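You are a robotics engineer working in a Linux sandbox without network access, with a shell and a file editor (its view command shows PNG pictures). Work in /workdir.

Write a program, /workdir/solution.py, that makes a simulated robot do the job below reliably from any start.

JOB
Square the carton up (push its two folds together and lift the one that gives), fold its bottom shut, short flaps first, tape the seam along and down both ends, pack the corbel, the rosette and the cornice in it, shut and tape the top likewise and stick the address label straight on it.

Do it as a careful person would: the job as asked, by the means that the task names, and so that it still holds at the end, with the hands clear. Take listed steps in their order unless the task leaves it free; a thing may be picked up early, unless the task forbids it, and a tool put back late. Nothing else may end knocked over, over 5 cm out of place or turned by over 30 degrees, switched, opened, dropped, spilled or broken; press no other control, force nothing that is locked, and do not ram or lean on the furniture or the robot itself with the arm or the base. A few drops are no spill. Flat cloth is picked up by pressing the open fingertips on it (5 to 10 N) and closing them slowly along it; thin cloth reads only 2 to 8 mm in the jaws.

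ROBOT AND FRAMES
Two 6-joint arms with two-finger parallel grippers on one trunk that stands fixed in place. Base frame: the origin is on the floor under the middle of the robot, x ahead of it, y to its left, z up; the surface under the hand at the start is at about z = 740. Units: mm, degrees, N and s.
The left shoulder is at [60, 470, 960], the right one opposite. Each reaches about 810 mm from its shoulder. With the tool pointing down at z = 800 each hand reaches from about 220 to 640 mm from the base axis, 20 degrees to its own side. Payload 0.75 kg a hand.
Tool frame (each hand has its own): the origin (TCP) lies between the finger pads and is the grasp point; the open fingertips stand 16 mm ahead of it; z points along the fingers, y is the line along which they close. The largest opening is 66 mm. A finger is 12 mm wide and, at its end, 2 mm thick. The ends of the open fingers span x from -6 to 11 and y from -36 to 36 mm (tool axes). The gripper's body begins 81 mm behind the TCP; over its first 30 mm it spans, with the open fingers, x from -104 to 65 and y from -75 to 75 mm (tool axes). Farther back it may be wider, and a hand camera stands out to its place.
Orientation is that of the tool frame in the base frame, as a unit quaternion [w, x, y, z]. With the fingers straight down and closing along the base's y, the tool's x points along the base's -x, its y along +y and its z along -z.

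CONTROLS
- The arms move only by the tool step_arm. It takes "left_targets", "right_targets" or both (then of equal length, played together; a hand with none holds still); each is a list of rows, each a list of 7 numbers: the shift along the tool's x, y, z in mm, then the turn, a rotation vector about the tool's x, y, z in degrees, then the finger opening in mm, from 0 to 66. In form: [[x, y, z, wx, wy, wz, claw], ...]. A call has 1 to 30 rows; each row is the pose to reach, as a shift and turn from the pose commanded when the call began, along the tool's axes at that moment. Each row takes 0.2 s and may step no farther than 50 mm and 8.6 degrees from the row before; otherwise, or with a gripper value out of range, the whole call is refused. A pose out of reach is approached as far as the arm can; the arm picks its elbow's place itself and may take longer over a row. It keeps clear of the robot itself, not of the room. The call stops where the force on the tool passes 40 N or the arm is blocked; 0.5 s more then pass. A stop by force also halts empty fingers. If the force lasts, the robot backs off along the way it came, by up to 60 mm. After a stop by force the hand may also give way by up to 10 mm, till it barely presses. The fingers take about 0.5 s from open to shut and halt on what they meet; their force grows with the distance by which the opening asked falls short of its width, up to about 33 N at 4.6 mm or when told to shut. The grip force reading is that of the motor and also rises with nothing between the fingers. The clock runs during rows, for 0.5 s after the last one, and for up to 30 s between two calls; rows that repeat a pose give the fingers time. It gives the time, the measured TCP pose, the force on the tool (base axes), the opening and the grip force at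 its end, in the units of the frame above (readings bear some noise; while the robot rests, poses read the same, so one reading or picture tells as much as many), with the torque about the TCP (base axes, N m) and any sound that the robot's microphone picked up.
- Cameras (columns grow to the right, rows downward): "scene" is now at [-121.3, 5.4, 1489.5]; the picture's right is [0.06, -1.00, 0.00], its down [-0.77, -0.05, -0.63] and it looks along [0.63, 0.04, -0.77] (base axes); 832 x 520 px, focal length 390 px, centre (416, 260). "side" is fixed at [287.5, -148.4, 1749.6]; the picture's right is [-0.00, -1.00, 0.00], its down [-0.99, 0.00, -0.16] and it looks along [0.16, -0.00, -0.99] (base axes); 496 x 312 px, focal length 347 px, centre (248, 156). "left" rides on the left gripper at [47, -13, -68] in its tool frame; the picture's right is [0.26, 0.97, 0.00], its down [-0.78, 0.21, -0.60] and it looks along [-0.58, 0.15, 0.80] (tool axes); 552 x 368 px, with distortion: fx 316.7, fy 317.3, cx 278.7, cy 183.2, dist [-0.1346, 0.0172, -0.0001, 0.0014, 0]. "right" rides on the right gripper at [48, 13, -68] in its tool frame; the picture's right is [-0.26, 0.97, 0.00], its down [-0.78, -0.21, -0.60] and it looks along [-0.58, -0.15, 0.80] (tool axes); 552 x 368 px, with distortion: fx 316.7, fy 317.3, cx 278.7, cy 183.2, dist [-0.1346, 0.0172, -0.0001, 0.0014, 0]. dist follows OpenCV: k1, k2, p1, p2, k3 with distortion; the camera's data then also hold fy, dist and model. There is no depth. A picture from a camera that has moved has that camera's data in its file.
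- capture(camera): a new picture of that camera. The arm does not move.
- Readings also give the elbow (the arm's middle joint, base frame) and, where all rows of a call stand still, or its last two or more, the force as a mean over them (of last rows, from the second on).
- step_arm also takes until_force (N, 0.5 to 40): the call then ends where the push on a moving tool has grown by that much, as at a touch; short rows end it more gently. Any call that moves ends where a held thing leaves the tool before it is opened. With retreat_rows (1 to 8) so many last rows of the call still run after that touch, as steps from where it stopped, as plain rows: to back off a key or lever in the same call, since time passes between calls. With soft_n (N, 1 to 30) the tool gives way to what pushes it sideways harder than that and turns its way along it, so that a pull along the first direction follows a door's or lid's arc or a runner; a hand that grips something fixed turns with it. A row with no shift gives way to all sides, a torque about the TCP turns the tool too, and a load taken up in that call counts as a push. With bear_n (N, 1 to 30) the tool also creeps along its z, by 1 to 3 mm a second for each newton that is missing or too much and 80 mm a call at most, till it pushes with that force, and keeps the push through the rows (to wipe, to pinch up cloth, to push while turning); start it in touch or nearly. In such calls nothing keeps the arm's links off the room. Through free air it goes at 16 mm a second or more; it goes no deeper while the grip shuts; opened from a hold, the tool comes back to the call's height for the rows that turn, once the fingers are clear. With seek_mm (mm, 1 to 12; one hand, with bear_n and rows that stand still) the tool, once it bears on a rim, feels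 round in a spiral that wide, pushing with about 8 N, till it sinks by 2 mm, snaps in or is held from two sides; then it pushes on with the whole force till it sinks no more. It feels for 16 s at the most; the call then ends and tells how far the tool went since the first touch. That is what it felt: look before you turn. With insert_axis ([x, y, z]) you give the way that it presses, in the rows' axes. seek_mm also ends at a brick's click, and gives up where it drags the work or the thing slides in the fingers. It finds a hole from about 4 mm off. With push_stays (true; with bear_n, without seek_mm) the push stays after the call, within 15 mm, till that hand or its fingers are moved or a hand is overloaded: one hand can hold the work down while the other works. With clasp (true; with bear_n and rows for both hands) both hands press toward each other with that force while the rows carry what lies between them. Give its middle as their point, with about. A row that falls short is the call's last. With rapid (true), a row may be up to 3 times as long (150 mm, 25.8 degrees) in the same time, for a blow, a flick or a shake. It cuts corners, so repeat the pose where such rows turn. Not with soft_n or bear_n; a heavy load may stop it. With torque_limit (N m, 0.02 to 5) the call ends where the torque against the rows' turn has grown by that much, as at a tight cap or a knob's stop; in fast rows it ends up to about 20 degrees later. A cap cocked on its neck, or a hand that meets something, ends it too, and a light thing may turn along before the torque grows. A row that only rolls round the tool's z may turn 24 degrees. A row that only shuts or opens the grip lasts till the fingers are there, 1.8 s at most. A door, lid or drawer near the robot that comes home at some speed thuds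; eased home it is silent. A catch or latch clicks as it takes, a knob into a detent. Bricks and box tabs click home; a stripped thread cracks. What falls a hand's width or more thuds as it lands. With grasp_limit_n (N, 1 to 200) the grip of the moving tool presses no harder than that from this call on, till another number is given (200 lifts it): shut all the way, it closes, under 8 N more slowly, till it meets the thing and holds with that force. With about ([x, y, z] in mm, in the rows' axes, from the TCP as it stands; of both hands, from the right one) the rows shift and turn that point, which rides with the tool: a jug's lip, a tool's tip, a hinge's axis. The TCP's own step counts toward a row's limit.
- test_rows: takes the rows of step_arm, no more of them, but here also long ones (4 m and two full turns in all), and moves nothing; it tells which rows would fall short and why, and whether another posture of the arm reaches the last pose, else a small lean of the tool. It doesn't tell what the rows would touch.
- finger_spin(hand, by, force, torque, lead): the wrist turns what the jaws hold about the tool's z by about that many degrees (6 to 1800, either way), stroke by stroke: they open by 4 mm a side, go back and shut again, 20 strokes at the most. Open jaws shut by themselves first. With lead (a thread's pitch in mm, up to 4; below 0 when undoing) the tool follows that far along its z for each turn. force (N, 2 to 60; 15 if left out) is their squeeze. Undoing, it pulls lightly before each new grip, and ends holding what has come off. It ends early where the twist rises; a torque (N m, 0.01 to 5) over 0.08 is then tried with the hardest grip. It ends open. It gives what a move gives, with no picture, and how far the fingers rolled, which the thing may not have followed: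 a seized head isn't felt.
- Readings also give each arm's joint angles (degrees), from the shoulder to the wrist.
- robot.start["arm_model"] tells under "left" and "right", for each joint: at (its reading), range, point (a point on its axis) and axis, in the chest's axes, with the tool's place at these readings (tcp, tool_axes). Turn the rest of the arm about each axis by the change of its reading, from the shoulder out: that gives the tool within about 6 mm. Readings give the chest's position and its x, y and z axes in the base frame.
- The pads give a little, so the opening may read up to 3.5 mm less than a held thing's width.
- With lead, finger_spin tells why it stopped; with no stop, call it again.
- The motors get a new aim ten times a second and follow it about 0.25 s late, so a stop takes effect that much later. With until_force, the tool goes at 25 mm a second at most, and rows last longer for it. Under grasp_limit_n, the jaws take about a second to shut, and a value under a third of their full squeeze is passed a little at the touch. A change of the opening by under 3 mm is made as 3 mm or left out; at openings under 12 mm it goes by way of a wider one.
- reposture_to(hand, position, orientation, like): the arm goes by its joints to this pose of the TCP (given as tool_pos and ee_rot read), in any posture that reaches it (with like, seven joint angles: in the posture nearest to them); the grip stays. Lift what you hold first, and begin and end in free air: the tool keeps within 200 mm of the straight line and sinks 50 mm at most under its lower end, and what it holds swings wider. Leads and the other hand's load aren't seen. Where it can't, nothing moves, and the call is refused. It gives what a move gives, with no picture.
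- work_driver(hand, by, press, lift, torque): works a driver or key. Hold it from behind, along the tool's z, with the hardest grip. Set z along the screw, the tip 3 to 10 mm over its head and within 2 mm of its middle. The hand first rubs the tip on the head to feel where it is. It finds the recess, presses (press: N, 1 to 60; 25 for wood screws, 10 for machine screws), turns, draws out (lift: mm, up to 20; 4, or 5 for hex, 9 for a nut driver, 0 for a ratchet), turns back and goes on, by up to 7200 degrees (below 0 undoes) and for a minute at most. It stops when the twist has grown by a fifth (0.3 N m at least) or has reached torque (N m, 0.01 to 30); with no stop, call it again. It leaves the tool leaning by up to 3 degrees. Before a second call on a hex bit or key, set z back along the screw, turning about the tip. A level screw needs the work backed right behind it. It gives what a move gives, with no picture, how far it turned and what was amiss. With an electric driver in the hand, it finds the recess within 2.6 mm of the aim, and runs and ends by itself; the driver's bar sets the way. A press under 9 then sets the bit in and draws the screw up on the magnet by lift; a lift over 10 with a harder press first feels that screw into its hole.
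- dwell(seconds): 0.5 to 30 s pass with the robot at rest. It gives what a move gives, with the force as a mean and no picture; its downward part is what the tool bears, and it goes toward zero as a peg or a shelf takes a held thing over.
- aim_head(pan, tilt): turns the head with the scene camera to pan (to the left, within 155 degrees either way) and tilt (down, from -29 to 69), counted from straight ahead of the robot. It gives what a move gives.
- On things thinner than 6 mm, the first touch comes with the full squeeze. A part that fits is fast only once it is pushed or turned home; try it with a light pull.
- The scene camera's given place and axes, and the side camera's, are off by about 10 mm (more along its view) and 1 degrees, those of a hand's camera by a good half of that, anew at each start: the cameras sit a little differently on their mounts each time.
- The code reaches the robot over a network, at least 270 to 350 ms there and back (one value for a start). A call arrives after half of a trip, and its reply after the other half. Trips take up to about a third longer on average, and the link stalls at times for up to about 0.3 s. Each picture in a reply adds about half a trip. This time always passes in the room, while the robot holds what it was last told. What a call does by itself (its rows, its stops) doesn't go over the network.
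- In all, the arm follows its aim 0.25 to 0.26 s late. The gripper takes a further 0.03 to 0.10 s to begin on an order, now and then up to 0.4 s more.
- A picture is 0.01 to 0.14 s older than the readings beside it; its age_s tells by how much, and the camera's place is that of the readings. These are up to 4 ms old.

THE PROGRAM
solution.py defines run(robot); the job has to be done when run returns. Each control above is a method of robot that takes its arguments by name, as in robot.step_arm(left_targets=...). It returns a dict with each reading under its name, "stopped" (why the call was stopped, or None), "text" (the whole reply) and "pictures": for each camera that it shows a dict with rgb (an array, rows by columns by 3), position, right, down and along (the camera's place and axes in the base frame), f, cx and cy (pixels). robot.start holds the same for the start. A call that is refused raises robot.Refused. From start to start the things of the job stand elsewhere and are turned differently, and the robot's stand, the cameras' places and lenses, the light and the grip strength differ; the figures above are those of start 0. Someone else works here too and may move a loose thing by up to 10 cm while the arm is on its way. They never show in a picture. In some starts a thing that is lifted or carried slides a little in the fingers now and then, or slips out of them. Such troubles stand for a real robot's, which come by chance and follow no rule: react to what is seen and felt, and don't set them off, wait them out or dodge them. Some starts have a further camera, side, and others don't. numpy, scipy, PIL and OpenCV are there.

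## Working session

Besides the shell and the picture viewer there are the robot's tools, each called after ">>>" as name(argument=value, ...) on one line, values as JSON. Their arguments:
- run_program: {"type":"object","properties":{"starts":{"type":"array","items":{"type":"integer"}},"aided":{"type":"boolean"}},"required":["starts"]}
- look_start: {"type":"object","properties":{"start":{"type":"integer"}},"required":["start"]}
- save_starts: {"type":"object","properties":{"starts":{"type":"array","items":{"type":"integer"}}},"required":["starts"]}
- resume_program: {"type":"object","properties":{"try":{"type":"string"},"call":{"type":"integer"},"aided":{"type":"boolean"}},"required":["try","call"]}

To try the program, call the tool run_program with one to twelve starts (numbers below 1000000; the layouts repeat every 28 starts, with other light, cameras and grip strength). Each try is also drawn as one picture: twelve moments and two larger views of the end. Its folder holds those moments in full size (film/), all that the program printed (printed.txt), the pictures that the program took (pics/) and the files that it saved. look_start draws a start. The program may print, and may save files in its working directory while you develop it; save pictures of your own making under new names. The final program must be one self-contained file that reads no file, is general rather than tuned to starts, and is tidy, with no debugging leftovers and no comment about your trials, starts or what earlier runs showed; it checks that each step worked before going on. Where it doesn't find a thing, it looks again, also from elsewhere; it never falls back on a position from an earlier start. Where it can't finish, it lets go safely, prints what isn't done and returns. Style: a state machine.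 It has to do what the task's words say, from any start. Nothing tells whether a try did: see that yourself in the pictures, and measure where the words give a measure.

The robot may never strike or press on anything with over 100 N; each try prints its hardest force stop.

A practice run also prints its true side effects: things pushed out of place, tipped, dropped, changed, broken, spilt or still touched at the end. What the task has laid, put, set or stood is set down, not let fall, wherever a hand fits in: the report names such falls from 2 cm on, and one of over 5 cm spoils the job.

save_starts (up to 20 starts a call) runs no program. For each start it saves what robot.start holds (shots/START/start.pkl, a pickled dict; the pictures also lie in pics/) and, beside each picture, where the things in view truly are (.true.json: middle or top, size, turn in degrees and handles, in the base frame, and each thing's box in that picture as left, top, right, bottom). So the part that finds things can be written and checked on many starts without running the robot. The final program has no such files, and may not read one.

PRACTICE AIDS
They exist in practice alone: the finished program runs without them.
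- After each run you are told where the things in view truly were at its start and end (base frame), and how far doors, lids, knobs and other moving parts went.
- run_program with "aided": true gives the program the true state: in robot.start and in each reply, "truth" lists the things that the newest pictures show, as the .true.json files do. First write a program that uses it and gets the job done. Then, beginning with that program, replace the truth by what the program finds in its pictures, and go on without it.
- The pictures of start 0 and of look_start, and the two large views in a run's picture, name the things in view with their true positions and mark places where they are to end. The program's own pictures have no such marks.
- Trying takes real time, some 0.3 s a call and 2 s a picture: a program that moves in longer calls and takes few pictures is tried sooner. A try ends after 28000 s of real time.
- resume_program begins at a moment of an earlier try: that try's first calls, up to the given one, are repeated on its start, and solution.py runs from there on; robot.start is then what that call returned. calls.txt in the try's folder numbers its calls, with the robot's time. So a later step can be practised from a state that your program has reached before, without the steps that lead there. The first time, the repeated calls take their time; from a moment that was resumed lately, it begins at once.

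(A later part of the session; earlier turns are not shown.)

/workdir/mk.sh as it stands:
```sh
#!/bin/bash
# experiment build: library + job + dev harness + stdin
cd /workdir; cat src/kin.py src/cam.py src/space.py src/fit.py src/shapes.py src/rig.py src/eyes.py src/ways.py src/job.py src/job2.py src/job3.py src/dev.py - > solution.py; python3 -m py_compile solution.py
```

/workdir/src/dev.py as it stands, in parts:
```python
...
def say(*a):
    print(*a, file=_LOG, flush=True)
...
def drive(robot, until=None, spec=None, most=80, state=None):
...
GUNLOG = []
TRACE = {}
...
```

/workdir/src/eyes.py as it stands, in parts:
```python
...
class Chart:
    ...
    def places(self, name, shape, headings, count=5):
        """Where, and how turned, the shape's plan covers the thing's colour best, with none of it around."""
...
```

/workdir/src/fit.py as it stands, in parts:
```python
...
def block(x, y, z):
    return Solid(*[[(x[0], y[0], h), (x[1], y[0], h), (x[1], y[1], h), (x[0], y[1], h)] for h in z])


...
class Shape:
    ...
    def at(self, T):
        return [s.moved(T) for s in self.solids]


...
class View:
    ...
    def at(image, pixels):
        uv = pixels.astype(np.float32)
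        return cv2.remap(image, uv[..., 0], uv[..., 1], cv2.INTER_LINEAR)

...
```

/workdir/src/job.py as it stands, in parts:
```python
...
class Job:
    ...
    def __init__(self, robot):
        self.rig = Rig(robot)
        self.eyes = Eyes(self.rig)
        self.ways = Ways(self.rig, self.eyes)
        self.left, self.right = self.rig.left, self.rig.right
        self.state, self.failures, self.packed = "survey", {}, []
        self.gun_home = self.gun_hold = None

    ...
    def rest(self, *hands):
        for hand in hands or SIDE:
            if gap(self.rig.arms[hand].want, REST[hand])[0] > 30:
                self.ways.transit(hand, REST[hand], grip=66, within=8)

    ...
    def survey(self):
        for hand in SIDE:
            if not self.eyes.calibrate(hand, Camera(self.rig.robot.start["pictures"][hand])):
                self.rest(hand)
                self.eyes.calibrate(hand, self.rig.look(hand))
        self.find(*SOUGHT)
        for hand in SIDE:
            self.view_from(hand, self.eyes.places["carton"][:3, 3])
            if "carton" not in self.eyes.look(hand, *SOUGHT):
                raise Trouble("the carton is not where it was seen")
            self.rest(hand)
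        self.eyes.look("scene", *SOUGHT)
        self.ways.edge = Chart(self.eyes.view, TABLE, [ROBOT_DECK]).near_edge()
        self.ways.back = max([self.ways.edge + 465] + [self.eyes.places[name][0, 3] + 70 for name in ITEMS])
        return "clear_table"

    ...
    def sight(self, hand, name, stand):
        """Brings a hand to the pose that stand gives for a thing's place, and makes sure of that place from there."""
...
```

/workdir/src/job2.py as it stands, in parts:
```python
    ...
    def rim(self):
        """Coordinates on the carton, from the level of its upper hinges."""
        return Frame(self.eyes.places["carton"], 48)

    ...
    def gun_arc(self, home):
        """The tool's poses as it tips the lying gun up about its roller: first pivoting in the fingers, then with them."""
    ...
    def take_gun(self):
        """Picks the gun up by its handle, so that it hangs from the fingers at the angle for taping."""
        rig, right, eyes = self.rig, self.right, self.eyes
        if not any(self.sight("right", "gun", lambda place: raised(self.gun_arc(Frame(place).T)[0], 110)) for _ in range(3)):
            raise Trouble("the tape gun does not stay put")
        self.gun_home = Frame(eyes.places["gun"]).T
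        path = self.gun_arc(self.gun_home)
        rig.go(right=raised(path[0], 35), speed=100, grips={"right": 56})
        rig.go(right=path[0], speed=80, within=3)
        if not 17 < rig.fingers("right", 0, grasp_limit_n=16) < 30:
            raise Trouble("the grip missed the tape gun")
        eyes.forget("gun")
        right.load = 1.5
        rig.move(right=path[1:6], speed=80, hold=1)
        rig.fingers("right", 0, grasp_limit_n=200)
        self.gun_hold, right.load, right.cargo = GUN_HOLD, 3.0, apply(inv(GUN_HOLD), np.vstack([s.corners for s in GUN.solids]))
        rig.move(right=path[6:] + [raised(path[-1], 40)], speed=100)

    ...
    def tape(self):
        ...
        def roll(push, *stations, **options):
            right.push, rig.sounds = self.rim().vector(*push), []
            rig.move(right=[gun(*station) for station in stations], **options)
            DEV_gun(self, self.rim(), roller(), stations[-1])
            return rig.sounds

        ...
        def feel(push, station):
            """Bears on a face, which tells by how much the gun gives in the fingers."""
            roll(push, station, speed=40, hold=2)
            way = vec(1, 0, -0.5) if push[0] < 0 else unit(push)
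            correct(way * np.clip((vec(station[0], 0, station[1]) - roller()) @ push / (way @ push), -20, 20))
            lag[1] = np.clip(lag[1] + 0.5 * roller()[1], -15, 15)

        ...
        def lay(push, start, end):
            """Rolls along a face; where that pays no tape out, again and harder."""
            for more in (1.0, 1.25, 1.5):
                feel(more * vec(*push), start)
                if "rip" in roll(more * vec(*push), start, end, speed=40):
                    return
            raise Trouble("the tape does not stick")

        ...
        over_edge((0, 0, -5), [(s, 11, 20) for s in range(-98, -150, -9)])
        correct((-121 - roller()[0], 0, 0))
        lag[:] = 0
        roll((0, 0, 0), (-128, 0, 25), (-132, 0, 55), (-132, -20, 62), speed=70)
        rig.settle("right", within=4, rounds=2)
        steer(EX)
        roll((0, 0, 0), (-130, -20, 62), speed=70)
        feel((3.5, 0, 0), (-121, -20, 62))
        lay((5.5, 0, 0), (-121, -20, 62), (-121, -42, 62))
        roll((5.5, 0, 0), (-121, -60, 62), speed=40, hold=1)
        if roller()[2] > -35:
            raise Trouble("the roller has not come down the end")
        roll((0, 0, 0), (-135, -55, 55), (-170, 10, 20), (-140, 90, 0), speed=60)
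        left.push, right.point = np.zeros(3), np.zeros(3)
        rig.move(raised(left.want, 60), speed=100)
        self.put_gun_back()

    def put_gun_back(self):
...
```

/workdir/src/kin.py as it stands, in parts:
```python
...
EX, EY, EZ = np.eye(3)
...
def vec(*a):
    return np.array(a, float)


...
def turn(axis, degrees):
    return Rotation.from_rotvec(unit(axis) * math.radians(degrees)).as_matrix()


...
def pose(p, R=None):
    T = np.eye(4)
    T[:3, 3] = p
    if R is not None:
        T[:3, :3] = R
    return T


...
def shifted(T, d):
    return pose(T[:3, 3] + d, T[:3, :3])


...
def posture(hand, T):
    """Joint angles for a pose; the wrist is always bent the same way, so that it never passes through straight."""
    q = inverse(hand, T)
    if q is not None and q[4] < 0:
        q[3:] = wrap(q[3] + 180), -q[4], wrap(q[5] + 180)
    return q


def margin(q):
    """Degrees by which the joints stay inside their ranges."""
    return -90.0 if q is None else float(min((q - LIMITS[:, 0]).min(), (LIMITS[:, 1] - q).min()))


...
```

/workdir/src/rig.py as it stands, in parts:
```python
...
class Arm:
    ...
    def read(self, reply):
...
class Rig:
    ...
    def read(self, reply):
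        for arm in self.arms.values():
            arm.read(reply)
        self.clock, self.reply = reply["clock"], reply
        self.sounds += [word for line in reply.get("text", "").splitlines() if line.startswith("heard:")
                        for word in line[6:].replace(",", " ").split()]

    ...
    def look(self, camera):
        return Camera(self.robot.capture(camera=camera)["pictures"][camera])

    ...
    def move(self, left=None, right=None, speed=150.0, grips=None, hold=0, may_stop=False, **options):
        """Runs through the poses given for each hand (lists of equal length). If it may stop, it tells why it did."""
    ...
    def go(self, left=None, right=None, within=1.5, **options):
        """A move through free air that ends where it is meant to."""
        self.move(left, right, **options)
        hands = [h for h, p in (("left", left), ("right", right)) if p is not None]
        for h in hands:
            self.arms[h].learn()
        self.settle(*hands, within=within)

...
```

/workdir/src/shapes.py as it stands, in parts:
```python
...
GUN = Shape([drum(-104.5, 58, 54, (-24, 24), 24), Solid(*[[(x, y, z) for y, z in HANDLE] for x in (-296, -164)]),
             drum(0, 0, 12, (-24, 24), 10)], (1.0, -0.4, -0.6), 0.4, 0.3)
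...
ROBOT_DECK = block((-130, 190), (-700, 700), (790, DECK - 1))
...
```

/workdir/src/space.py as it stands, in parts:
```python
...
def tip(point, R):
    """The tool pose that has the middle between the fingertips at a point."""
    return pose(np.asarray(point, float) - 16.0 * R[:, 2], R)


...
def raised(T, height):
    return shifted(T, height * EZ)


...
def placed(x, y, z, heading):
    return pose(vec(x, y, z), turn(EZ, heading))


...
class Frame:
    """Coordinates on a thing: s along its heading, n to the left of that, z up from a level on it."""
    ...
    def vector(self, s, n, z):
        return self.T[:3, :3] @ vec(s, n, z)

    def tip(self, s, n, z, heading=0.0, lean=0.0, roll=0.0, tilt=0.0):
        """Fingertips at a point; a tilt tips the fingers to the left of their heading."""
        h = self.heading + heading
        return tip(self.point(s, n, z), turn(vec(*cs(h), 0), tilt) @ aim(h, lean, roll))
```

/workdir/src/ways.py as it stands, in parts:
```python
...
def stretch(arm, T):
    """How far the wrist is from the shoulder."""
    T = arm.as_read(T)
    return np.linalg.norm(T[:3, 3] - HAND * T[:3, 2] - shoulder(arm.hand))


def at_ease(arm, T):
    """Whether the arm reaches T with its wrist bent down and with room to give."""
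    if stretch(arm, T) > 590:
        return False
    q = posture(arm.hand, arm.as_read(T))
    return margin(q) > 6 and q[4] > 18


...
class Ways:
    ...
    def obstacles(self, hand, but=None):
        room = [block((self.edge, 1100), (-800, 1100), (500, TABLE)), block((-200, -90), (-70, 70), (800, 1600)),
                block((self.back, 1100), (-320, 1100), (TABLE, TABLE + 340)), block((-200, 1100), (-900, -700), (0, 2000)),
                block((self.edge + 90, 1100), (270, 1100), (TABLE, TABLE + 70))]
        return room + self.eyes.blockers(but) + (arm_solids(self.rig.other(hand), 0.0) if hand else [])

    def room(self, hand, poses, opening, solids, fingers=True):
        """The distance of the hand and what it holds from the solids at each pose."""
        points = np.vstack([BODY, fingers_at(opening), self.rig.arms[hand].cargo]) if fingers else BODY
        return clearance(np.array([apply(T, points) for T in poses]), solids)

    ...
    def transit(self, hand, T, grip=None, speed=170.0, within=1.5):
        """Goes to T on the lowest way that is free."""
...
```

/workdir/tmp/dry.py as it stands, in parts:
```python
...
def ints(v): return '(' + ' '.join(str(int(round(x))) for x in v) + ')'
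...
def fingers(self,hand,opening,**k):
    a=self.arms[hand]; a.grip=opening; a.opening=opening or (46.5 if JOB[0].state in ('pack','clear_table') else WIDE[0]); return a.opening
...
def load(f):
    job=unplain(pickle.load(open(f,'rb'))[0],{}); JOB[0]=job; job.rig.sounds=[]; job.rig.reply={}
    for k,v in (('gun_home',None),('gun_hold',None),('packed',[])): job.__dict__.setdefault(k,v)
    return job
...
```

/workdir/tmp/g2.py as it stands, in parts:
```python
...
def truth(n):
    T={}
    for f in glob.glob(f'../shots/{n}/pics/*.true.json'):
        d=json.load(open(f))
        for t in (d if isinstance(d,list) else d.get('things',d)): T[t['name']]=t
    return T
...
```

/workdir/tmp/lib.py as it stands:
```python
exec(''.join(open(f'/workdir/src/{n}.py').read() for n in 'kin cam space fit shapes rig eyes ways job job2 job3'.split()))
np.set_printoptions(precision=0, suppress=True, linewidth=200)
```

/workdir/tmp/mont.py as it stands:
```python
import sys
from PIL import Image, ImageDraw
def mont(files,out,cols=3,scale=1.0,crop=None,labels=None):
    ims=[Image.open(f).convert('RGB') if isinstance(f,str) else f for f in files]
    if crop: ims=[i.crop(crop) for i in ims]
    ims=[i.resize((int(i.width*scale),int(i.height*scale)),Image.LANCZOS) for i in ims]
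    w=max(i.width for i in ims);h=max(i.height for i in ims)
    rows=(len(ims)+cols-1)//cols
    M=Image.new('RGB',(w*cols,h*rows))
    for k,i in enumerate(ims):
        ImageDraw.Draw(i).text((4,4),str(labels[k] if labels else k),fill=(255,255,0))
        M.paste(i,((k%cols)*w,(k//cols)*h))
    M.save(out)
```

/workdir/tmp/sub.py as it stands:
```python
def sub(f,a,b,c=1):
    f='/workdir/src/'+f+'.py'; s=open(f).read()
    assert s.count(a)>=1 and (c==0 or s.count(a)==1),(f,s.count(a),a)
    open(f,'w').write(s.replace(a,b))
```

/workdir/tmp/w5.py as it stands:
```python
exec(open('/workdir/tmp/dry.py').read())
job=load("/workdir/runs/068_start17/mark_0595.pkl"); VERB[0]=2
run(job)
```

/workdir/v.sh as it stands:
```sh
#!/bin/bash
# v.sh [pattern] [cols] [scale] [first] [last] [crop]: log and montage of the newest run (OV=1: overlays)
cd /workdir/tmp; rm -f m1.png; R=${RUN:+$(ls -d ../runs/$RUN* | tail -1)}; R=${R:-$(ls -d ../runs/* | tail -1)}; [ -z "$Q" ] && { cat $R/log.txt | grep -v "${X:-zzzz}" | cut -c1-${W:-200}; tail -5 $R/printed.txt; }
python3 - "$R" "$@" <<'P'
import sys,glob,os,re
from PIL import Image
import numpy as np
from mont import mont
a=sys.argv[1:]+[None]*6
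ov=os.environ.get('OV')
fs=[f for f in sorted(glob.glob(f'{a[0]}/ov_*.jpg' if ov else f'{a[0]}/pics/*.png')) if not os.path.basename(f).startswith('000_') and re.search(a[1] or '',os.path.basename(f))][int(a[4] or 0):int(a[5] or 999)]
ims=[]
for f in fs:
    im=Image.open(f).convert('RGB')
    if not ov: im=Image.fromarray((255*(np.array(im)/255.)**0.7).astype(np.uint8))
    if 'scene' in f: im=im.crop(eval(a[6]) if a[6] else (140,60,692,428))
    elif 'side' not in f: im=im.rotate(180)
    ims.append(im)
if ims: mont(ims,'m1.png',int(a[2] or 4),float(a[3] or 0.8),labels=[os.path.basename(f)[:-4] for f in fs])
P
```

View /workdir/tmp/m1.png

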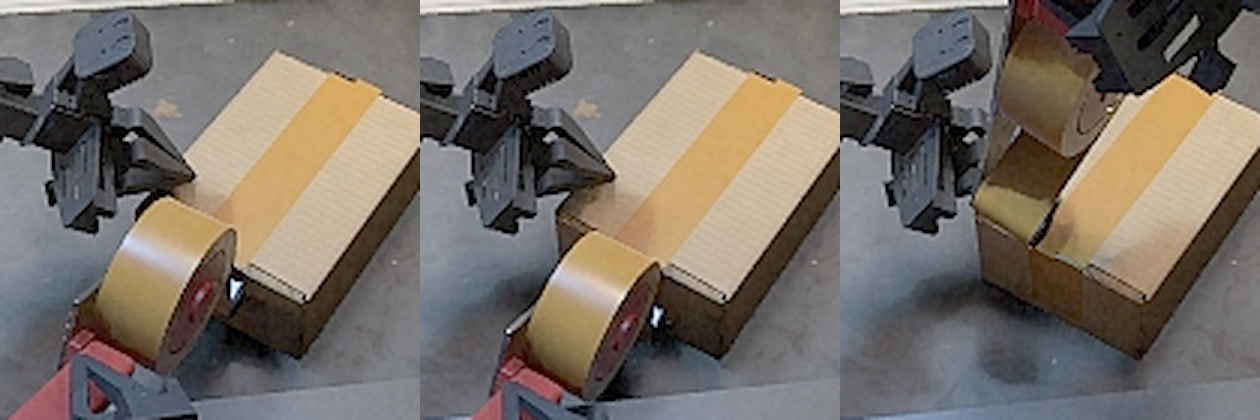

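View /workdir/runs/074_start17/film.png

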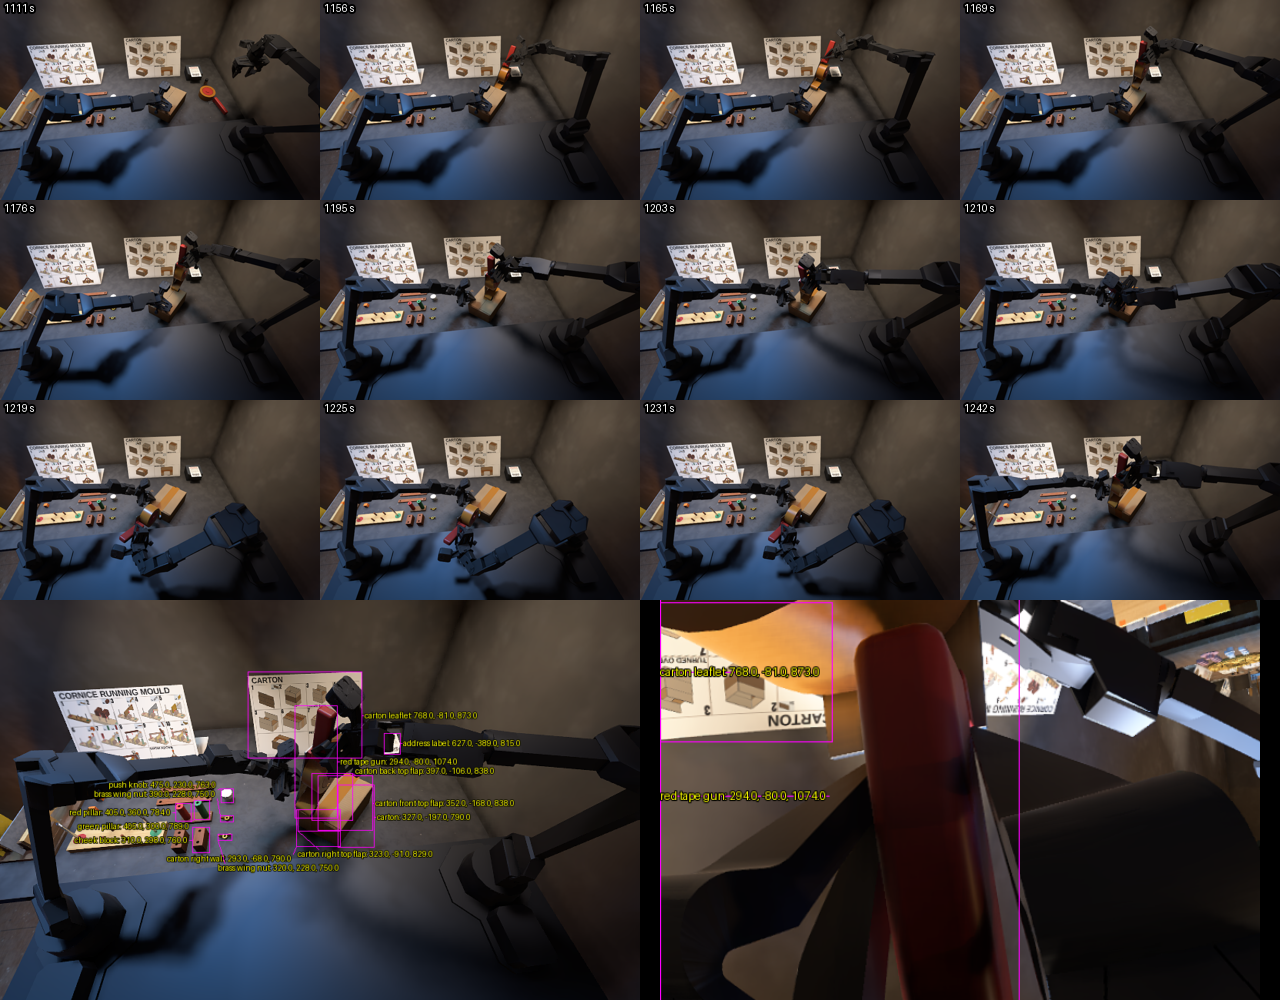

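```bash
cd /workdir && python3 - <<'E'
exec(open('tmp/sub.py').read())
sub('job2','''        rig.move(raised(left.want, 60), speed=100)
        self.put_gun_back()''','''        rig.move([raised(left.want, 15), shifted(left.want, self.rim().vector(-30, 90, 70))], speed=100)
        self.rest("left")
        self.put_gun_back()''')
sub('job2','''        lay((5.5, 0, 0), (-121, -20, 62), (-121, -42, 62))
        roll((5.5, 0, 0), (-121, -60, 62), speed=40, hold=1)
''','''        feel((5.5, 0, 0), (-121, -20, 62))
        for z in range(-25, -61, -5):
            roll((5.5, 0, 0), (-121, z, 62), speed=40)
''')
E
./mk.sh <<'E'
def run(robot):
    GUNLOG.append(1)
    job=drive(robot)
    for s,n,z,h,l in ((-190,0,-10,0,40),(150,-60,60,150,10)):
        job.ways.transit('left' if s<0 else 'right', job.rim().tip(s,n,z+40,h,l), grip=66, within=8)
        job.rig.look('left' if s<0 else 'right'); job.rest()
E
python3 tmp/w5.py | grep -E "!|TROU|==" | cut -c1-130
```

```text
   ! r 11 tip (420 -464 973) st503 q4 67 m4 other176 body142 tape_top:1918 tape:1732 take_gun:1662
   ! r 21 tip (517 -403 1056) st548 q4 73 m3 other162 body196 tape_top:1918 tape:1733
   ! l 12 tip (366 -60 870) st524 q4 17 m31 other87 body32 tape_top:1918 tape:1748
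   ! r 21 tip (420 -464 973) st551 q4 108 m4 other345 body172 tape_top:1918 tape:1770 put_gun_back:1776
   ! r 11 tip (427 -462 884) st496 q4 61 m4 other612 body139 tape_top:1918 tape:1770 put_gun_back:1777
== tape_top 135s
```

>>> resume_program(try="runs/068_start17", call=595, aided=true)

```text
start 17: the program ran to its end; ended at 1321 s after 113 calls; force stops 0; side effects: none; picture: runs/075_start17/film.png
truly, at the start (base frame, mm): carton middle [397.0, -106.0, 742.0], turned -80.0 degrees; corbel middle [592.0, 59.0, 765.0], turned -117.0 degrees; carton inside top [355.0, -113.0, 818.0], turned -80.0 degrees; rosette middle [294.0, 133.0, 751.0], turned -31.0 degrees; cornice middle [418.0, 132.0, 757.0], turned 150.0 degrees; address label middle [627.0, -389.0, 815.0], turned -93.0 degrees; carton back bottom flap middle [339.0, -269.0, 751.0], turned to 0.0 degrees (shut 90.0, open 0.0); carton back wall middle [424.0, -253.0, 751.0], turned to 178.0 degrees (shut 90.0, open 0.0); carton front bottom flap middle [312.0, -121.0, 742.0], turned to 0.0 degrees (shut 90.0, open 0.0); carton left bottom flap middle [310.0, -91.0, 748.0], turned to 0.0 degrees (shut 90.0, open 0.0); carton left wall middle [391.0, -76.0, 748.0], turned to 2.0 degrees (shut 90.0, open 0.0); carton back top flap middle [509.0, -238.0, 751.0], turned to 0.0 degrees (shut 90.0, open 0.0); carton front top flap middle [482.0, -90.0, 742.0], turned to 0.0 degrees (shut 90.0, open 0.0); carton left top flap middle [472.0, -61.0, 748.0], turned to 0.0 degrees (shut 90.0, open 0.0); brass wing nut middle [320.0, 228.0, 750.0], turned -90.0 degrees; red tape gun middle [404.0, -468.0, 769.0], turned 8.0 degrees
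truly, at the end (base frame, mm): carton middle [327.0, -198.0, 790.0], turned 140.0 degrees; address label middle [627.0, -389.0, 815.0], turned -93.0 degrees; red pillar middle [405.0, 360.0, 784.0], turned -90.0 degrees; green pillar middle [405.0, 300.0, 789.0], turned -90.0 degrees; cheek block middle [310.0, 360.0, 760.0], turned -90.0 degrees; red tape gun middle [406.0, -446.0, 769.0], turned 17.0 degrees; cheek block middle [310.0, 298.0, 760.0], turned -90.0 degrees; mould slipper middle [355.0, 560.0, 800.0], turned -90.0 degrees; brace middle [485.0, 385.0, 745.0], turned -90.0 degrees; brass wing nut middle [320.0, 228.0, 750.0], turned -90.0 degrees; brass wing nut middle [390.0, 228.0, 750.0], turned -90.0 degrees; push knob middle [475.0, 230.0, 763.0], turned -90.0 degrees; brace middle [541.0, 385.0, 745.0], turned -90.0 degrees; carton front top flap middle [352.0, -169.0, 838.0], turned to 90.2 degrees (shut 90.0, open 0.0); carton left top flap middle [426.0, -183.0, 834.0], turned to 90.0 degrees (shut 90.0, open 0.0); carton left wall middle [456.0, -206.0, 790.0], turned to 87.5 degrees (shut 90.0, open 0.0)
truly, parts that move: carton back bottom flap turns from 90 (shut) to 0 (open) degrees: 0 at the start, 0 to 90 on the way, 90 at the end; carton back wall turns from 90 (shut) to 0 (open) degrees: 178 at the start, 92.4 to 178 on the way, 92.5 at the end; carton front bottom flap turns from 90 (shut) to 0 (open) degrees: 0 at the start, 0 to 0 on the way, 0 at the end; carton left bottom flap turns from 90 (shut) to 0 (open) degrees: 0 at the start, 0 to 89.7 on the way, 89.7 at the end; carton left wall turns from 90 (shut) to 0 (open) degrees: 2 at the start, 2 to 87.6 on the way, 87.5 at the end; carton back top flap turns from 90 (shut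) to 0 (open) degrees: 0 at the start, 0 to 90.3 on the way, 90.3 at the end; carton front top flap turns from 90 (shut) to 0 (open) degrees: 0 at the start, 0 to 90.3 on the way, 90.2 at the end; carton left top flap turns from 90 (shut) to 0 (open) degrees: 0 at the start, 0 to 90 on the way, 90 at the end
```

```bash
cd /workdir && grep -E "want|TROUBLE|STOP| gun " runs/075_start17/log.txt | cut -c1-125 | tail -24; tail -3 runs/075_start17/printed.txt; Q=1 ./v.sh "left|right" 2 1.2 -2
```

```text
   644 want(0 11 6) true(-4 -7 9) read(1 3 12) psi8 hold(-204 33 -10)(0 -39 -3) est(0 -40 -1)  c(327 -197 790) y140.0
   646 want(-42 11 12) true(-40 -7 10) read(-38 3 10) psi15 hold(-203 31 -9)(-2 -39 -3) est(0 -40 -1) rip c(327 -197 790) y14
   648 want(-42 11 12) true(-40 -7 10) read(-38 2 10) psi15 hold(-203 31 -9)(-2 -39 -3) est(0 -40 -1)  c(327 -197 790) y140.0
   650 want(-82 11 18) true(-82 -9 9) read(-78 2 11) psi21 hold(-202 31 -9)(-1 -38 -3) est(0 -40 -1) rip c(327 -197 790) y140
   652 want(-82 11 18) true(-82 -9 9) read(-78 3 11) psi21 hold(-202 31 -9)(-1 -38 -3) est(0 -40 -1)  c(327 -197 790) y140.0
   654 want(-98 11 20) true(-97 -9 10) read(-93 2 11) psi23 hold(-201 31 -8)(-2 -38 -2) est(0 -40 -1) rip c(327 -197 790) y14
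   656 want(-107 11 20) true(-105 -8 10) read(-101 3 11) psi23 hold(-201 31 -9)(-1 -38 -3) est(0 -40 -1)  c(327 -197 790) y14
   658 want(-116 11 20) true(-125 -13 -2) read(-121 -5 0) psi21 hold(-201 31 -9)(-2 -39 -2) est(0 -40 -1)  c(327 -197 790) y1
   660 want(-132 -20 62) true(-139 -12 -26) read(-136 5 -24) psi63 hold(-200 30 -9)(0 -37 -3) est(0 -40 -1)  c(327 -197 790) 
  662 s gun ok q0.61 n51 at(269 -57 819) h-40 tw(-11 -8 -3 -2 1 -3) err(7 3 2) -2
  663 l gun NO q0.25 n4 at(269 -57 819) h-40 tw(-1 2 -2 0 0 0) err(7 3 2) -2
   665 want(-130 -20 62) true(-136 -3 -29) read(-133 2 -27) psi64 hold(-199 31 -9)(0 -36 -3) est(1 -37 -1)  c(327 -197 790) y
   667 want(-121 -20 62) true(-123 -2 -31) read(-118 3 -27) psi63 hold(-200 30 -10)(0 -37 -3) est(1 -37 -1)  c(327 -197 790) 
   669 want(-121 -20 62) true(-123 -4 -31) read(-119 1 -25) psi63 hold(-199 31 -9)(0 -36 -2) est(1 -37 -1) rip c(327 -197 790
   671 want(-121 -25 62) true(-123 -5 -37) read(-120 0 -30) psi62 hold(-200 32 -9)(1 -36 -2) est(1 -37 -1)  c(327 -197 790) y
   673 want(-121 -30 62) true(-123 -4 -40) read(-120 1 -33) psi62 hold(-199 31 -9)(0 -36 -1) est(1 -37 -1)  c(327 -197 790) y
   675 want(-121 -35 62) true(-124 -4 -47) read(-119 1 -39) psi62 hold(-199 31 -9)(0 -36 -1) est(1 -37 -1) rip c(327 -197 790
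   677 want(-121 -40 62) true(-123 -5 -50) read(-119 1 -44) psi62 hold(-199 31 -9)(1 -36 -2) est(1 -37 -1)  c(327 -197 790) y
   679 want(-121 -45 62) true(-122 -6 -55) read(-119 0 -48) psi62 hold(-200 31 -9)(1 -36 -2) est(1 -37 -1) snap rip c(327 -19
   681 want(-121 -50 62) true(-123 -6 -62) read(-119 -1 -53) psi62 hold(-200 31 -9)(1 -36 -1) est(1 -37 -1)  c(327 -197 790) 
   683 want(-121 -55 62) true(-125 -7 -69) read(-119 -1 -59) psi61 hold(-199 31 -9)(1 -36 -1) est(1 -37 -1) rip c(327 -197 79
   685 want(-121 -60 62) true(-124 -8 -73) read(-119 -1 -64) psi61 hold(-199 31 -9)(0 -36 -1) est(1 -37 -1)  c(327 -197 790) 
   687 want(-140 90 0) true(-148 11 90) read(-142 2 94) psi1 hold(-202 31 -9)(-4 -40 0) est(1 -37 -1) snap c(327 -197 790) y1
  698 r gun ok q0.66 n99 at(557 -457 769) h16 tw(5 18 1 0 0 5) err(2 -5 0) -1
```

View /workdir/tmp/m1.png

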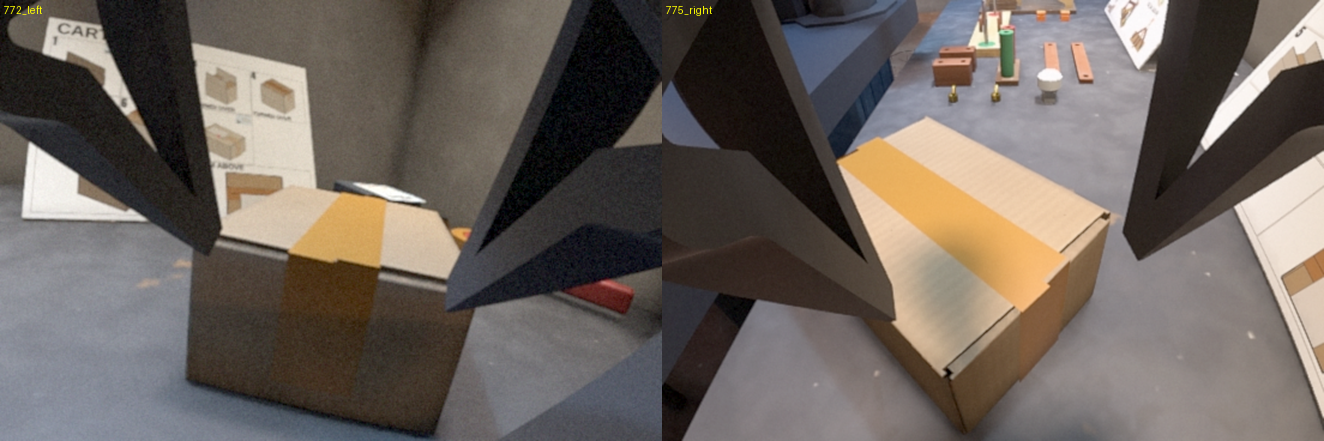

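```bash
cd /workdir && python3 - <<'E'
exec(open('tmp/sub.py').read())
sub('job2','''        feel((5.5, 0, 0), (-121, -20, 62))
        for z in range(-25, -61, -5):
            roll((5.5, 0, 0), (-121, z, 62), speed=40)
''','''        lay((5.5, 0, 0), (-121, -20, 62), (-121, -42, 62))
        roll((5.5, 0, 0), (-121, -54, 62), speed=40, hold=1)
''')
E
grep "^==" runs/075_start17/log.txt; grep -n "def aim" -A6 src/kin.py; grep -n "def posture" -A22 src/kin.py; ls shots/*/pics/ -d | head -3; cat > tmp/r1.py <<'E'
exec(open('/workdir/tmp/dry.py').read())
import glob
job=load(sorted(glob.glob("/workdir/runs/075_start17/mark_0*.pkl"))[-1])
R=job.right; R.bias[:]=0
for lean in (60,75):
 for askew in (0,25,45):
  for roll in (90,-90):
    o=[]
    for x,y,yaw in ((566,-309,-90),(614,-449,-101),(702,-372,-74),(712,-310,-90),(627,-389,-93)):
        T=Frame(placed(x,y,815,yaw+90)).tip(-42,-askew*0.5,0,askew,lean,roll); q=posture('right',T); o.append(f'{margin(q):.0f}/{q[4]:.0f}/{stretch(R,T):.0f}')
    for n in (-33,33):
        T=Frame(placed(378,-125,839,-41)).tip(-42,n-askew*0.5,8,askew,lean,roll); q=posture('right',T); o.append(f'| {margin(q):.0f}/{q[4]:.0f}/{stretch(R,T):.0f}')
    print(lean,askew,roll,*o)
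E
python3 tmp/r1.py
```

```text
== 702 t1296 take_label
74:def aim(heading=0.0, lean=0.0, roll=0.0):
75-    """Tool axes: fingers lean from straight down toward the heading, then roll about themselves."""
76-    return turn(EZ, heading) @ turn(EY, -lean) @ DOWN @ turn(EZ, roll)
77-
78-
79-def quat(R):
80-    x, y, z, w = Rotation.from_matrix(R).as_quat()
135:def posture(hand, T):
136-    """Joint angles for a pose; the wrist is always bent the same way, so that it never passes through straight."""
137-    q = inverse(hand, T)
138-    if q is not None and q[4] < 0:
139-        q[3:] = wrap(q[3] + 180), -q[4], wrap(q[5] + 180)
140-    return q
141-
142-
143-def margin(q):
144-    """Degrees by which the joints stay inside their ranges."""
145-    return -90.0 if q is None else float(min((q - LIMITS[:, 0]).min(), (LIMITS[:, 1] - q).min()))
146-
147-
148-def follow(hand, path, q):
149-    """The least margin from the joints' limits and from a straight wrist along a path, and the angles on it."""
150-    least, angles = 180.0, [q]
151-    for T in path:
152-        q = inverse(hand, T, q)
153-        if q is None or np.abs(q - angles[-1]).max() > 60 or q[4] * angles[-1][4] < 0:
154-            return -90.0, angles
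155-        least = min(least, margin(q), abs(q[4]) - 10.0)
156-        angles.append(q)
157-    return least, angles
shots/0/pics/
shots/1/pics/
shots/10/pics/
60 0 90 38/40/323 29/36/338 21/23/425 28/23/454 25/33/353 | 27/90/486 | 16/95/546
60 0 -90 38/40/323 29/36/338 21/23/425 28/23/454 25/33/353 | 27/90/486 | 16/95/546
60 25 90 11/38/305 24/36/332 26/39/468 28/22/448 30/34/353 | 39/70/397 | 31/71/456
60 25 -90 11/38/305 24/36/332 26/39/468 28/22/448 30/34/353 | 39/70/397 | 31/71/456
60 45 90 41/44/334 37/44/369 16/60/528 24/37/479 35/44/392 | 47/57/324 | 40/55/383
60 45 -90 41/44/334 37/44/369 16/60/528 24/37/479 35/44/392 | 47/57/324 | 41/55/383
75 0 90 30/63/315 21/60/328 11/46/412 22/44/441 17/58/342 | 19/100/499 | 8/104/558
75 0 -90 30/63/315 21/60/328 11/46/412 22/44/441 17/58/342 | 19/100/499 | 8/104/558
75 25 90 8/65/296 17/61/323 20/54/461 19/44/435 22/58/343 | 31/82/404 | 24/81/460
75 25 -90 8/65/296 17/61/323 20/54/461 19/44/435 22/58/343 | 31/82/404 | 24/81/460
75 45 90 32/64/329 29/62/364 11/68/528 19/51/471 28/61/388 | 38/72/324 | 33/69/380
75 45 -90 32/64/329 29/62/364 11/68/528 19/51/471 28/61/388 | 38/72/324 | 33/69/380
```

```bash
cd /workdir && cat >> src/job3.py <<'E'

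    # Labelling

    def take_label(self):
        """Pinches the end of the label that stands out of the feeder and draws it off."""
        rig, right = self.rig, self.right

        def pinch(place, back=0.0, up=0.0):
            return Frame(place @ placed(0, 0, 0, 90)).tip(-41 - back, 0, up, 0, 75, -90)
        if not self.sight("right", "label", lambda place: pinch(place, 50, 55)):
            return "take_label"
        rig.go(right=pinch(self.eyes.places["label"], 32, 10), speed=80)
        self.eyes.look("right", "label")
        place = self.eyes.places["label"]
        rig.go(right=pinch(place, 20, 4), speed=60, grips={"right": 36})
        rig.go(right=pinch(place), speed=50)
        rig.fingers("right", 0)
        for k in (15, 30, 60, 100, 130):
            rig.move(right=pinch(place, 0.7 * k, 0.6 * k), speed=50)
        return "stick_label"
E
./mk.sh <<'E'
def run(robot):
    TRACE['take_label']=('right','scene')
    job=drive(robot)
    say(job.rig.robot.truth['address label'])
E
```

```text
(no output)
```

>>> resume_program(try="runs/075_start17", call=702, aided=true)

```text
start 17: the program ran to its end; ended at 1321 s after 16 calls; force stops 3, the hardest at 43 N; side effects: carton taper is still touched; picture: runs/076_start17/film.png
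truly, at the start (base frame, mm): carton middle [397.0, -106.0, 742.0], turned -80.0 degrees; corbel middle [592.0, 59.0, 765.0], turned -117.0 degrees; carton inside top [355.0, -113.0, 818.0], turned -80.0 degrees; rosette middle [294.0, 133.0, 751.0], turned -31.0 degrees; cornice middle [418.0, 132.0, 757.0], turned 150.0 degrees; address label middle [627.0, -389.0, 815.0], turned -93.0 degrees; carton back bottom flap middle [339.0, -269.0, 751.0], turned to 0.0 degrees (shut 90.0, open 0.0); carton back wall middle [424.0, -253.0, 751.0], turned to 178.0 degrees (shut 90.0, open 0.0); carton front bottom flap middle [312.0, -121.0, 742.0], turned to 0.0 degrees (shut 90.0, open 0.0); carton left bottom flap middle [310.0, -91.0, 748.0], turned to 0.0 degrees (shut 90.0, open 0.0); carton left wall middle [391.0, -76.0, 748.0], turned to 2.0 degrees (shut 90.0, open 0.0); carton back top flap middle [509.0, -238.0, 751.0], turned to 0.0 degrees (shut 90.0, open 0.0); carton front top flap middle [482.0, -90.0, 742.0], turned to 0.0 degrees (shut 90.0, open 0.0); carton left top flap middle [472.0, -61.0, 748.0], turned to 0.0 degrees (shut 90.0, open 0.0); brass wing nut middle [320.0, 228.0, 750.0], turned -90.0 degrees; red tape gun middle [404.0, -468.0, 769.0], turned 8.0 degrees
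truly, at the end (base frame, mm): carton middle [327.0, -198.0, 790.0], turned 140.0 degrees; address label middle [627.0, -389.0, 815.0], turned -93.0 degrees; label feeder middle [653.0, -391.0, 777.0], turned -93.0 degrees; red tape gun middle [425.0, -438.0, 772.0], turned 1.0 degrees; carton left wall middle [456.0, -206.0, 790.0], turned to 87.5 degrees (shut 90.0, open 0.0); carton left top flap middle [426.0, -183.0, 834.0], turned to 90.0 degrees (shut 90.0, open 0.0); red pillar middle [405.0, 360.0, 784.0], turned -90.0 degrees; green pillar middle [405.0, 300.0, 789.0], turned -90.0 degrees; cheek block middle [310.0, 360.0, 760.0], turned -90.0 degrees; carton front top flap middle [352.0, -169.0, 838.0], turned to 90.2 degrees (shut 90.0, open 0.0); cheek block middle [310.0, 298.0, 760.0], turned -90.0 degrees; carton back top flap middle [397.0, -106.0, 838.0], turned to 90.3 degrees (shut 90.0, open 0.0); carton back wall middle [422.0, -77.0, 790.0], turned to 92.5 degrees (shut 90.0, open 0.0); mould slipper middle [355.0, 560.0, 800.0], turned -90.0 degrees; carton leaflet middle [768.0, -81.0, 873.0], turned -92.0 degrees; brace middle [485.0, 385.0, 745.0], turned -90.0 degrees
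truly, parts that move: carton back bottom flap turns from 90 (shut) to 0 (open) degrees: 0 at the start, 0 to 0 on the way, 0 at the end; carton back wall turns from 90 (shut) to 0 (open) degrees: 178 at the start, 92.4 to 178 on the way, 92.5 at the end; carton front bottom flap turns from 90 (shut) to 0 (open) degrees: 0 at the start, 0 to 0 on the way, 0 at the end; carton left bottom flap turns from 90 (shut) to 0 (open) degrees: 0 at the start, 0 to 0 on the way, 0 at the end; carton left wall turns from 90 (shut) to 0 (open) degrees: 2 at the start, 2 to 87.6 on the way, 87.5 at the end; carton back top flap turns from 90 (shut) to 0 (open) degrees: 0 at the start, 0 to 90.3 on the way, 90.3 at the end; carton front top flap turns from 90 (shut) to 0 (open) degrees: 0 at the start, 0 to 90.3 on the way, 90.2 at the end; carton left top flap turns from 90 (shut) to 0 (open) degrees: 0 at the start, 0 to 90 on the way, 90 at the end
```

```bash
cd /workdir && W=110 ./v.sh "right" 4 0.7; cp tmp/m1.png tmp/m2.png; Q=1 ./v.sh scene 4 1.2 -4 999 "(420,120,720,340)"
```

```text
resumed /workdir/runs/075_start17/mark_0702.pkl
  706 r label ok q0.71 n57 at(626 -387 815) h-93 tw(0 6 3 1 -1 1) err(-1 2 0) 0
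   709 take_label:1932  r w(299 -70 -15) e(-5 13 12) F(-6 -5 16) o66 c(327 -198 790) y140.0 t90 L=88 b[90? 90?
   STOP 712 ['stopped in row 2 (right hand): the force on the tool passed its limit at 43 N (the readings are'
  713 r label ok q0.67 n74 at(628 -385 815) h-92 tw(2 3 0 2 -1 1) err(1 4 0) 1
   716 take_label:1935  r w(309 -60 -21) e(-4 14 20) F(-10 -6 27) o36 c(327 -198 790) y140.0 t90 L=88 b[90? 90
   STOP 717 ['stopped in row 2 (right hand): the force on the tool passed its limit at 40 N (the readings are'
   STOP 718 ['stopped in row 4 (right hand): the force on the tool passed its limit at 40 N (the readings are'
TROUBLE Trouble('a move was stopped (stopped in row 4 (right hand): the force on the tool passed its limit at 
bias scene [  5.5  -7.3 -11.7  -0.   -0.2  -0.8] left [-0.5 -3.5  3.3  0.4 -2.6 -3.7] right [ 2.5 -1.2  1.4 -1
{'name': 'address label', 'centre': [627.0, -389.0, 815.0], 'size': [76.0, 114.0, 0.0], 'yaw': -93.0, 'tilt': 
```

View /workdir/tmp/m2.png

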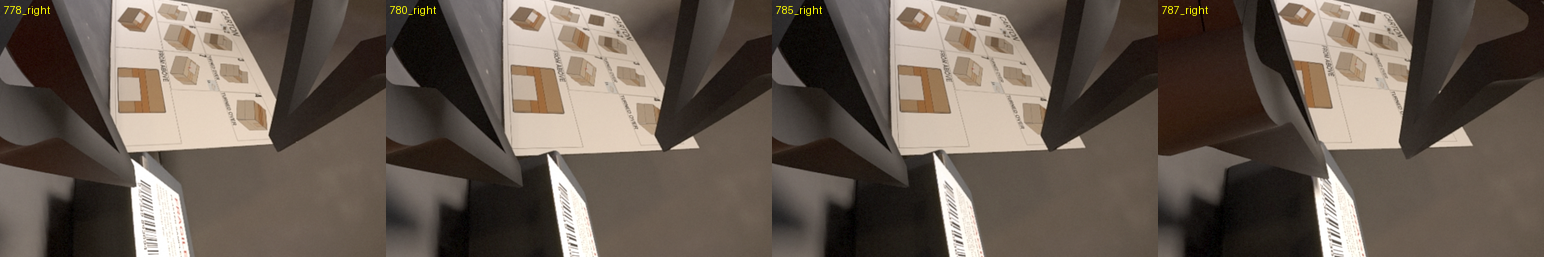

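```bash
cd /workdir && cat > tmp/r1.py <<'E'
exec(open('/workdir/tmp/dry.py').read())
import glob, json
job=load(sorted(glob.glob("/workdir/runs/075_start17/mark_0*.pkl"))[-1])
R=job.right; R.bias[:]=0
for k in range(28):
    t={}
    for f in glob.glob(f'/workdir/shots/{k}/pics/*.true.json'):
        d=json.load(open(f)); d=d if isinstance(d,list) else d.get('things',d)
        for a in d: t[a['name']]=a
    if 'address label' not in t: continue
    L=t['address label']; g=t['red tape gun']
    G=pose(np.array(g['centre']),turn(EZ,g['yaw']))@pose(vec(140.5,-49.5,0)); sol=GUN.at(G)+[block((190,1100),(-800,1100),(500,740)),ROBOT_DECK]
    o=[]
    for lean in (70,62,54):
      best=[]
      for askew in (0,-15,15,30):
        b=-99
        for roll in (90,-90):
            F=Frame(placed(*L['centre'],L['yaw']+90)); T=F.tip(-41,0,0,askew,lean,roll)
            if at_ease(R,T): b=max(b,job.ways.room('right',[T,T@pose(-40*EZ)],36,sol).min())
        best.append(f'{b:3.0f}')
      o.append(' '.join(best))
    print(k,ints(L['centre'][:2]),L['yaw'],'gun',ints(g['centre'][:2]),g['yaw'],' | '.join(o))
E
python3 tmp/r1.py
```

```text
0 (635 -415) -90.0 gun (448 -571) 2.0  38  38  30  -2 |  54  54  37  10 |  59  59  37  18Traceback (most recent call last):
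  File "/workdir/tmp/r1.py", line 11, in <module>
    L=t['address label']; g=t['red tape gun']
                            ~^^^^^^^^^^^^^^^^
KeyError: 'red tape gun'
```

```bash
cd /workdir && sed -i "s/if 'address label' not in t: continue/if 'address label' not in t or 'red tape gun' not in t: print(k,'-'); continue/" tmp/r1.py && python3 tmp/r1.py
```

```text
0 (635 -415) -90.0 gun (448 -571) 2.0  38  38  30  -2 |  54  54  37  10 |  59  59  37  18
1 -
2 (631 -391) -93.0 gun (385 -496) -2.0  32  38 -99  -3 |  33  54 -99  10 |  37  59  21  20
3 (589 -370) -94.0 gun (406 -546) 2.0  38  38 -99  30 |  54  54 -99  30 |  59  59 -99  36
4 -
5 (617 -387) -74.0 gun (376 -496) 5.0  -3   7  -3  -3 |  10  15  10  10 |  18  23  18  18
6 -
7 -
8 -
9 -
10 (585 -365) -90.0 gun (398 -521) 2.0  38  38 -99  -2 |  54  54 -99  10 |  59  59 -99  18
11 -
12 (585 -365) -90.0 gun (398 -521) 2.0  38  38 -99  -2 |  54  54 -99  10 |  59  59 -99  18
13 -
14 (702 -372) -94.0 gun (474 -489) 7.0  36  38 -99  -3 |  42  54 -99  10 | -99  59 -99  18
15 (635 -365) -90.0 gun (449 -521) 2.0  38  38 -99  -2 |  54  54 -99  10 |  59  59  38  18
16 (615 -380) -101.0 gun (384 -504) 9.0  38  38  31  -2 |  54  54  31  10 |  59  59  35  21
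17 (627 -389) -93.0 gun (404 -468) 8.0   0  27 -99  -9 |   4  31 -99   1 |  18  34 -99  18
18 -
19 (643 -368) -90.0 gun (373 -480) 9.0  22  38 -99   3 |  27  54 -99  18 |  39  59  29  29
20 -
21 (617 -372) -101.0 gun (395 -491) -11.0  38  38  35   1 |  54  54  39  11 |  59  59  39  20
22 -
23 -
24 -
25 (585 -365) -90.0 gun (398 -521) 2.0  38  38 -99  -2 |  54  54 -99  10 |  59  59 -99  18
26 (635 -365) -90.0 gun (448 -521) 2.0  38  38 -99  -2 |  54  54 -99  10 |  59  59  37  18
27 (670 -378) -98.0 gun (432 -497) 13.0  38  38 -99  -3 |  49  54 -99  10 |  54  59 -99  19
```

```bash
cd /workdir && python3 - <<'E'
exec(open('tmp/sub.py').read())
s=open('src/job3.py').read()
s=s[:s.index('    def take_label')]+'''    def take_label(self):
        """Pinches the end of the label that stands out of the feeder and draws it off."""
        rig, right, eyes = self.rig, self.right, self.eyes

        def pinch(place, back=0.0, up=0.0):
            return place @ placed(0, -back, up, 0) @ self.label_hold
        solids, best = self.ways.obstacles(None, "label"), -np.inf
        for lean, askew, roll in itertools.product((70, 62, 54), (0, -8, -16, 12), (-90, 90)):
            hold = Frame(placed(0, 0, 0, 90)).tip(-41, 0, 0, askew, lean, roll)
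            poses = [eyes.places["label"] @ placed(0, -back, 0.3 * back, 0) @ hold for back in (0, 25, 50)]
            if all(at_ease(right, T) for T in poses + [self.label_place() @ hold]):
                worth = min(self.ways.room("right", poses, 40, solids).min(), 22) + 0.3 * lean - 0.2 * abs(askew)
                if worth > best:
                    best, self.label_hold = worth, hold
        if not self.sight("right", "label", lambda place: pinch(place, 50, 55)):
            return "take_label"
        rig.go(right=pinch(eyes.places["label"], 32, 16), speed=80)
        eyes.look("right", "label")
        place = eyes.places["label"]
        rig.go(right=pinch(place, 20, 6), speed=60, grips={"right": 36})
        rig.go(right=pinch(place), speed=50)
        rig.fingers("right", 0)
        for k in (15, 30, 60, 100, 130):
            rig.move(right=pinch(place, 0.5 * k, 0.7 * k), speed=50)
        return "stick_label"

    def label_place(self):
        return self.rim().T @ placed(0, -33, 3, -90)
'''
open('src/job3.py','w').write(s)
sub('job2','''        self.gun_home = Frame(eyes.places["gun"]).T
        path = self.gun_arc(self.gun_home)
''','''        path = self.gun_arc(Frame(eyes.places["gun"]).T)
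''')
sub('job','''        self.ways.edge = Chart''','''        self.gun_home = Frame(self.eyes.places["gun"]).T
        self.ways.edge = Chart''')
sub('job','self.gun_home = self.gun_hold = None','self.gun_home = self.gun_hold = self.label_hold = None')
E
./mk.sh <<'E'
def run(robot):
    TRACE['take_label']=('right','scene')
    job=drive(robot)
    say(job.label_hold, job.rig.robot.truth['address label'])
E
```

```text
(no output)
```

>>> resume_program(try="runs/075_start17", call=702, aided=true)

```text
start 17: the program ran to its end; ended at 1339 s after 37 calls; force stops 0; side effects: sample label is still touched; picture: runs/077_start17/film.png
truly, at the start (base frame, mm): carton middle [397.0, -106.0, 742.0], turned -80.0 degrees; corbel middle [592.0, 59.0, 765.0], turned -117.0 degrees; carton inside top [355.0, -113.0, 818.0], turned -80.0 degrees; rosette middle [294.0, 133.0, 751.0], turned -31.0 degrees; cornice middle [418.0, 132.0, 757.0], turned 150.0 degrees; address label middle [627.0, -389.0, 815.0], turned -93.0 degrees; carton back bottom flap middle [339.0, -269.0, 751.0], turned to 0.0 degrees (shut 90.0, open 0.0); carton back wall middle [424.0, -253.0, 751.0], turned to 178.0 degrees (shut 90.0, open 0.0); carton front bottom flap middle [312.0, -121.0, 742.0], turned to 0.0 degrees (shut 90.0, open 0.0); carton left bottom flap middle [310.0, -91.0, 748.0], turned to 0.0 degrees (shut 90.0, open 0.0); carton left wall middle [391.0, -76.0, 748.0], turned to 2.0 degrees (shut 90.0, open 0.0); carton back top flap middle [509.0, -238.0, 751.0], turned to 0.0 degrees (shut 90.0, open 0.0); carton front top flap middle [482.0, -90.0, 742.0], turned to 0.0 degrees (shut 90.0, open 0.0); carton left top flap middle [472.0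, -61.0, 748.0], turned to 0.0 degrees (shut 90.0, open 0.0); brass wing nut middle [320.0, 228.0, 750.0], turned -90.0 degrees; red tape gun middle [404.0, -468.0, 769.0], turned 8.0 degrees
truly, at the end (base frame, mm): carton middle [327.0, -198.0, 790.0], turned 140.0 degrees; address label middle [548.0, -390.0, 875.0], turned -92.0 degrees; red tape gun middle [406.0, -446.0, 769.0], turned 17.0 degrees; label feeder middle [654.0, -391.0, 777.0], turned -93.0 degrees; carton left wall middle [456.0, -206.0, 790.0], turned to 87.5 degrees (shut 90.0, open 0.0); carton left top flap middle [426.0, -183.0, 834.0], turned to 90.0 degrees (shut 90.0, open 0.0); red pillar middle [405.0, 360.0, 784.0], turned -90.0 degrees; carton front top flap middle [352.0, -169.0, 838.0], turned to 90.2 degrees (shut 90.0, open 0.0); green pillar middle [405.0, 300.0, 789.0], turned -90.0 degrees; cheek block middle [310.0, 360.0, 760.0], turned -90.0 degrees; cheek block middle [310.0, 298.0, 760.0], turned -90.0 degrees; carton back top flap middle [397.0, -106.0, 838.0], turned to 90.3 degrees (shut 90.0, open 0.0); mould slipper middle [355.0, 560.0, 800.0], turned -90.0 degrees; brace middle [485.0, 385.0, 745.0], turned -90.0 degrees; brass wing nut middle [320.0, 228.0, 750.0], turned -90.0 degrees; brass wing nut middle [390.0, 228.0, 750.0], turned -90.0 degrees
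truly, parts that move: carton back bottom flap turns from 90 (shut) to 0 (open) degrees: 0 at the start, 0 to 0 on the way, 0 at the end; carton back wall turns from 90 (shut) to 0 (open) degrees: 178 at the start, 178 to 178 on the way, 178 at the end; carton front bottom flap turns from 90 (shut) to 0 (open) degrees: 0 at the start, 0 to 0 on the way, 0 at the end; carton left bottom flap turns from 90 (shut) to 0 (open) degrees: 0 at the start, 0 to 0 on the way, 0 at the end; carton left wall turns from 90 (shut) to 0 (open) degrees: 2 at the start, 2 to 87.5 on the way, 87.5 at the end; carton back top flap turns from 90 (shut) to 0 (open) degrees: 0 at the start, 0 to 90.3 on the way, 90.3 at the end; carton front top flap turns from 90 (shut) to 0 (open) degrees: 0 at the start, 0 to 90.2 on the way, 90.2 at the end; carton left top flap turns from 90 (shut) to 0 (open) degrees: 0 at the start, 0 to 90 on the way, 90 at the end
```

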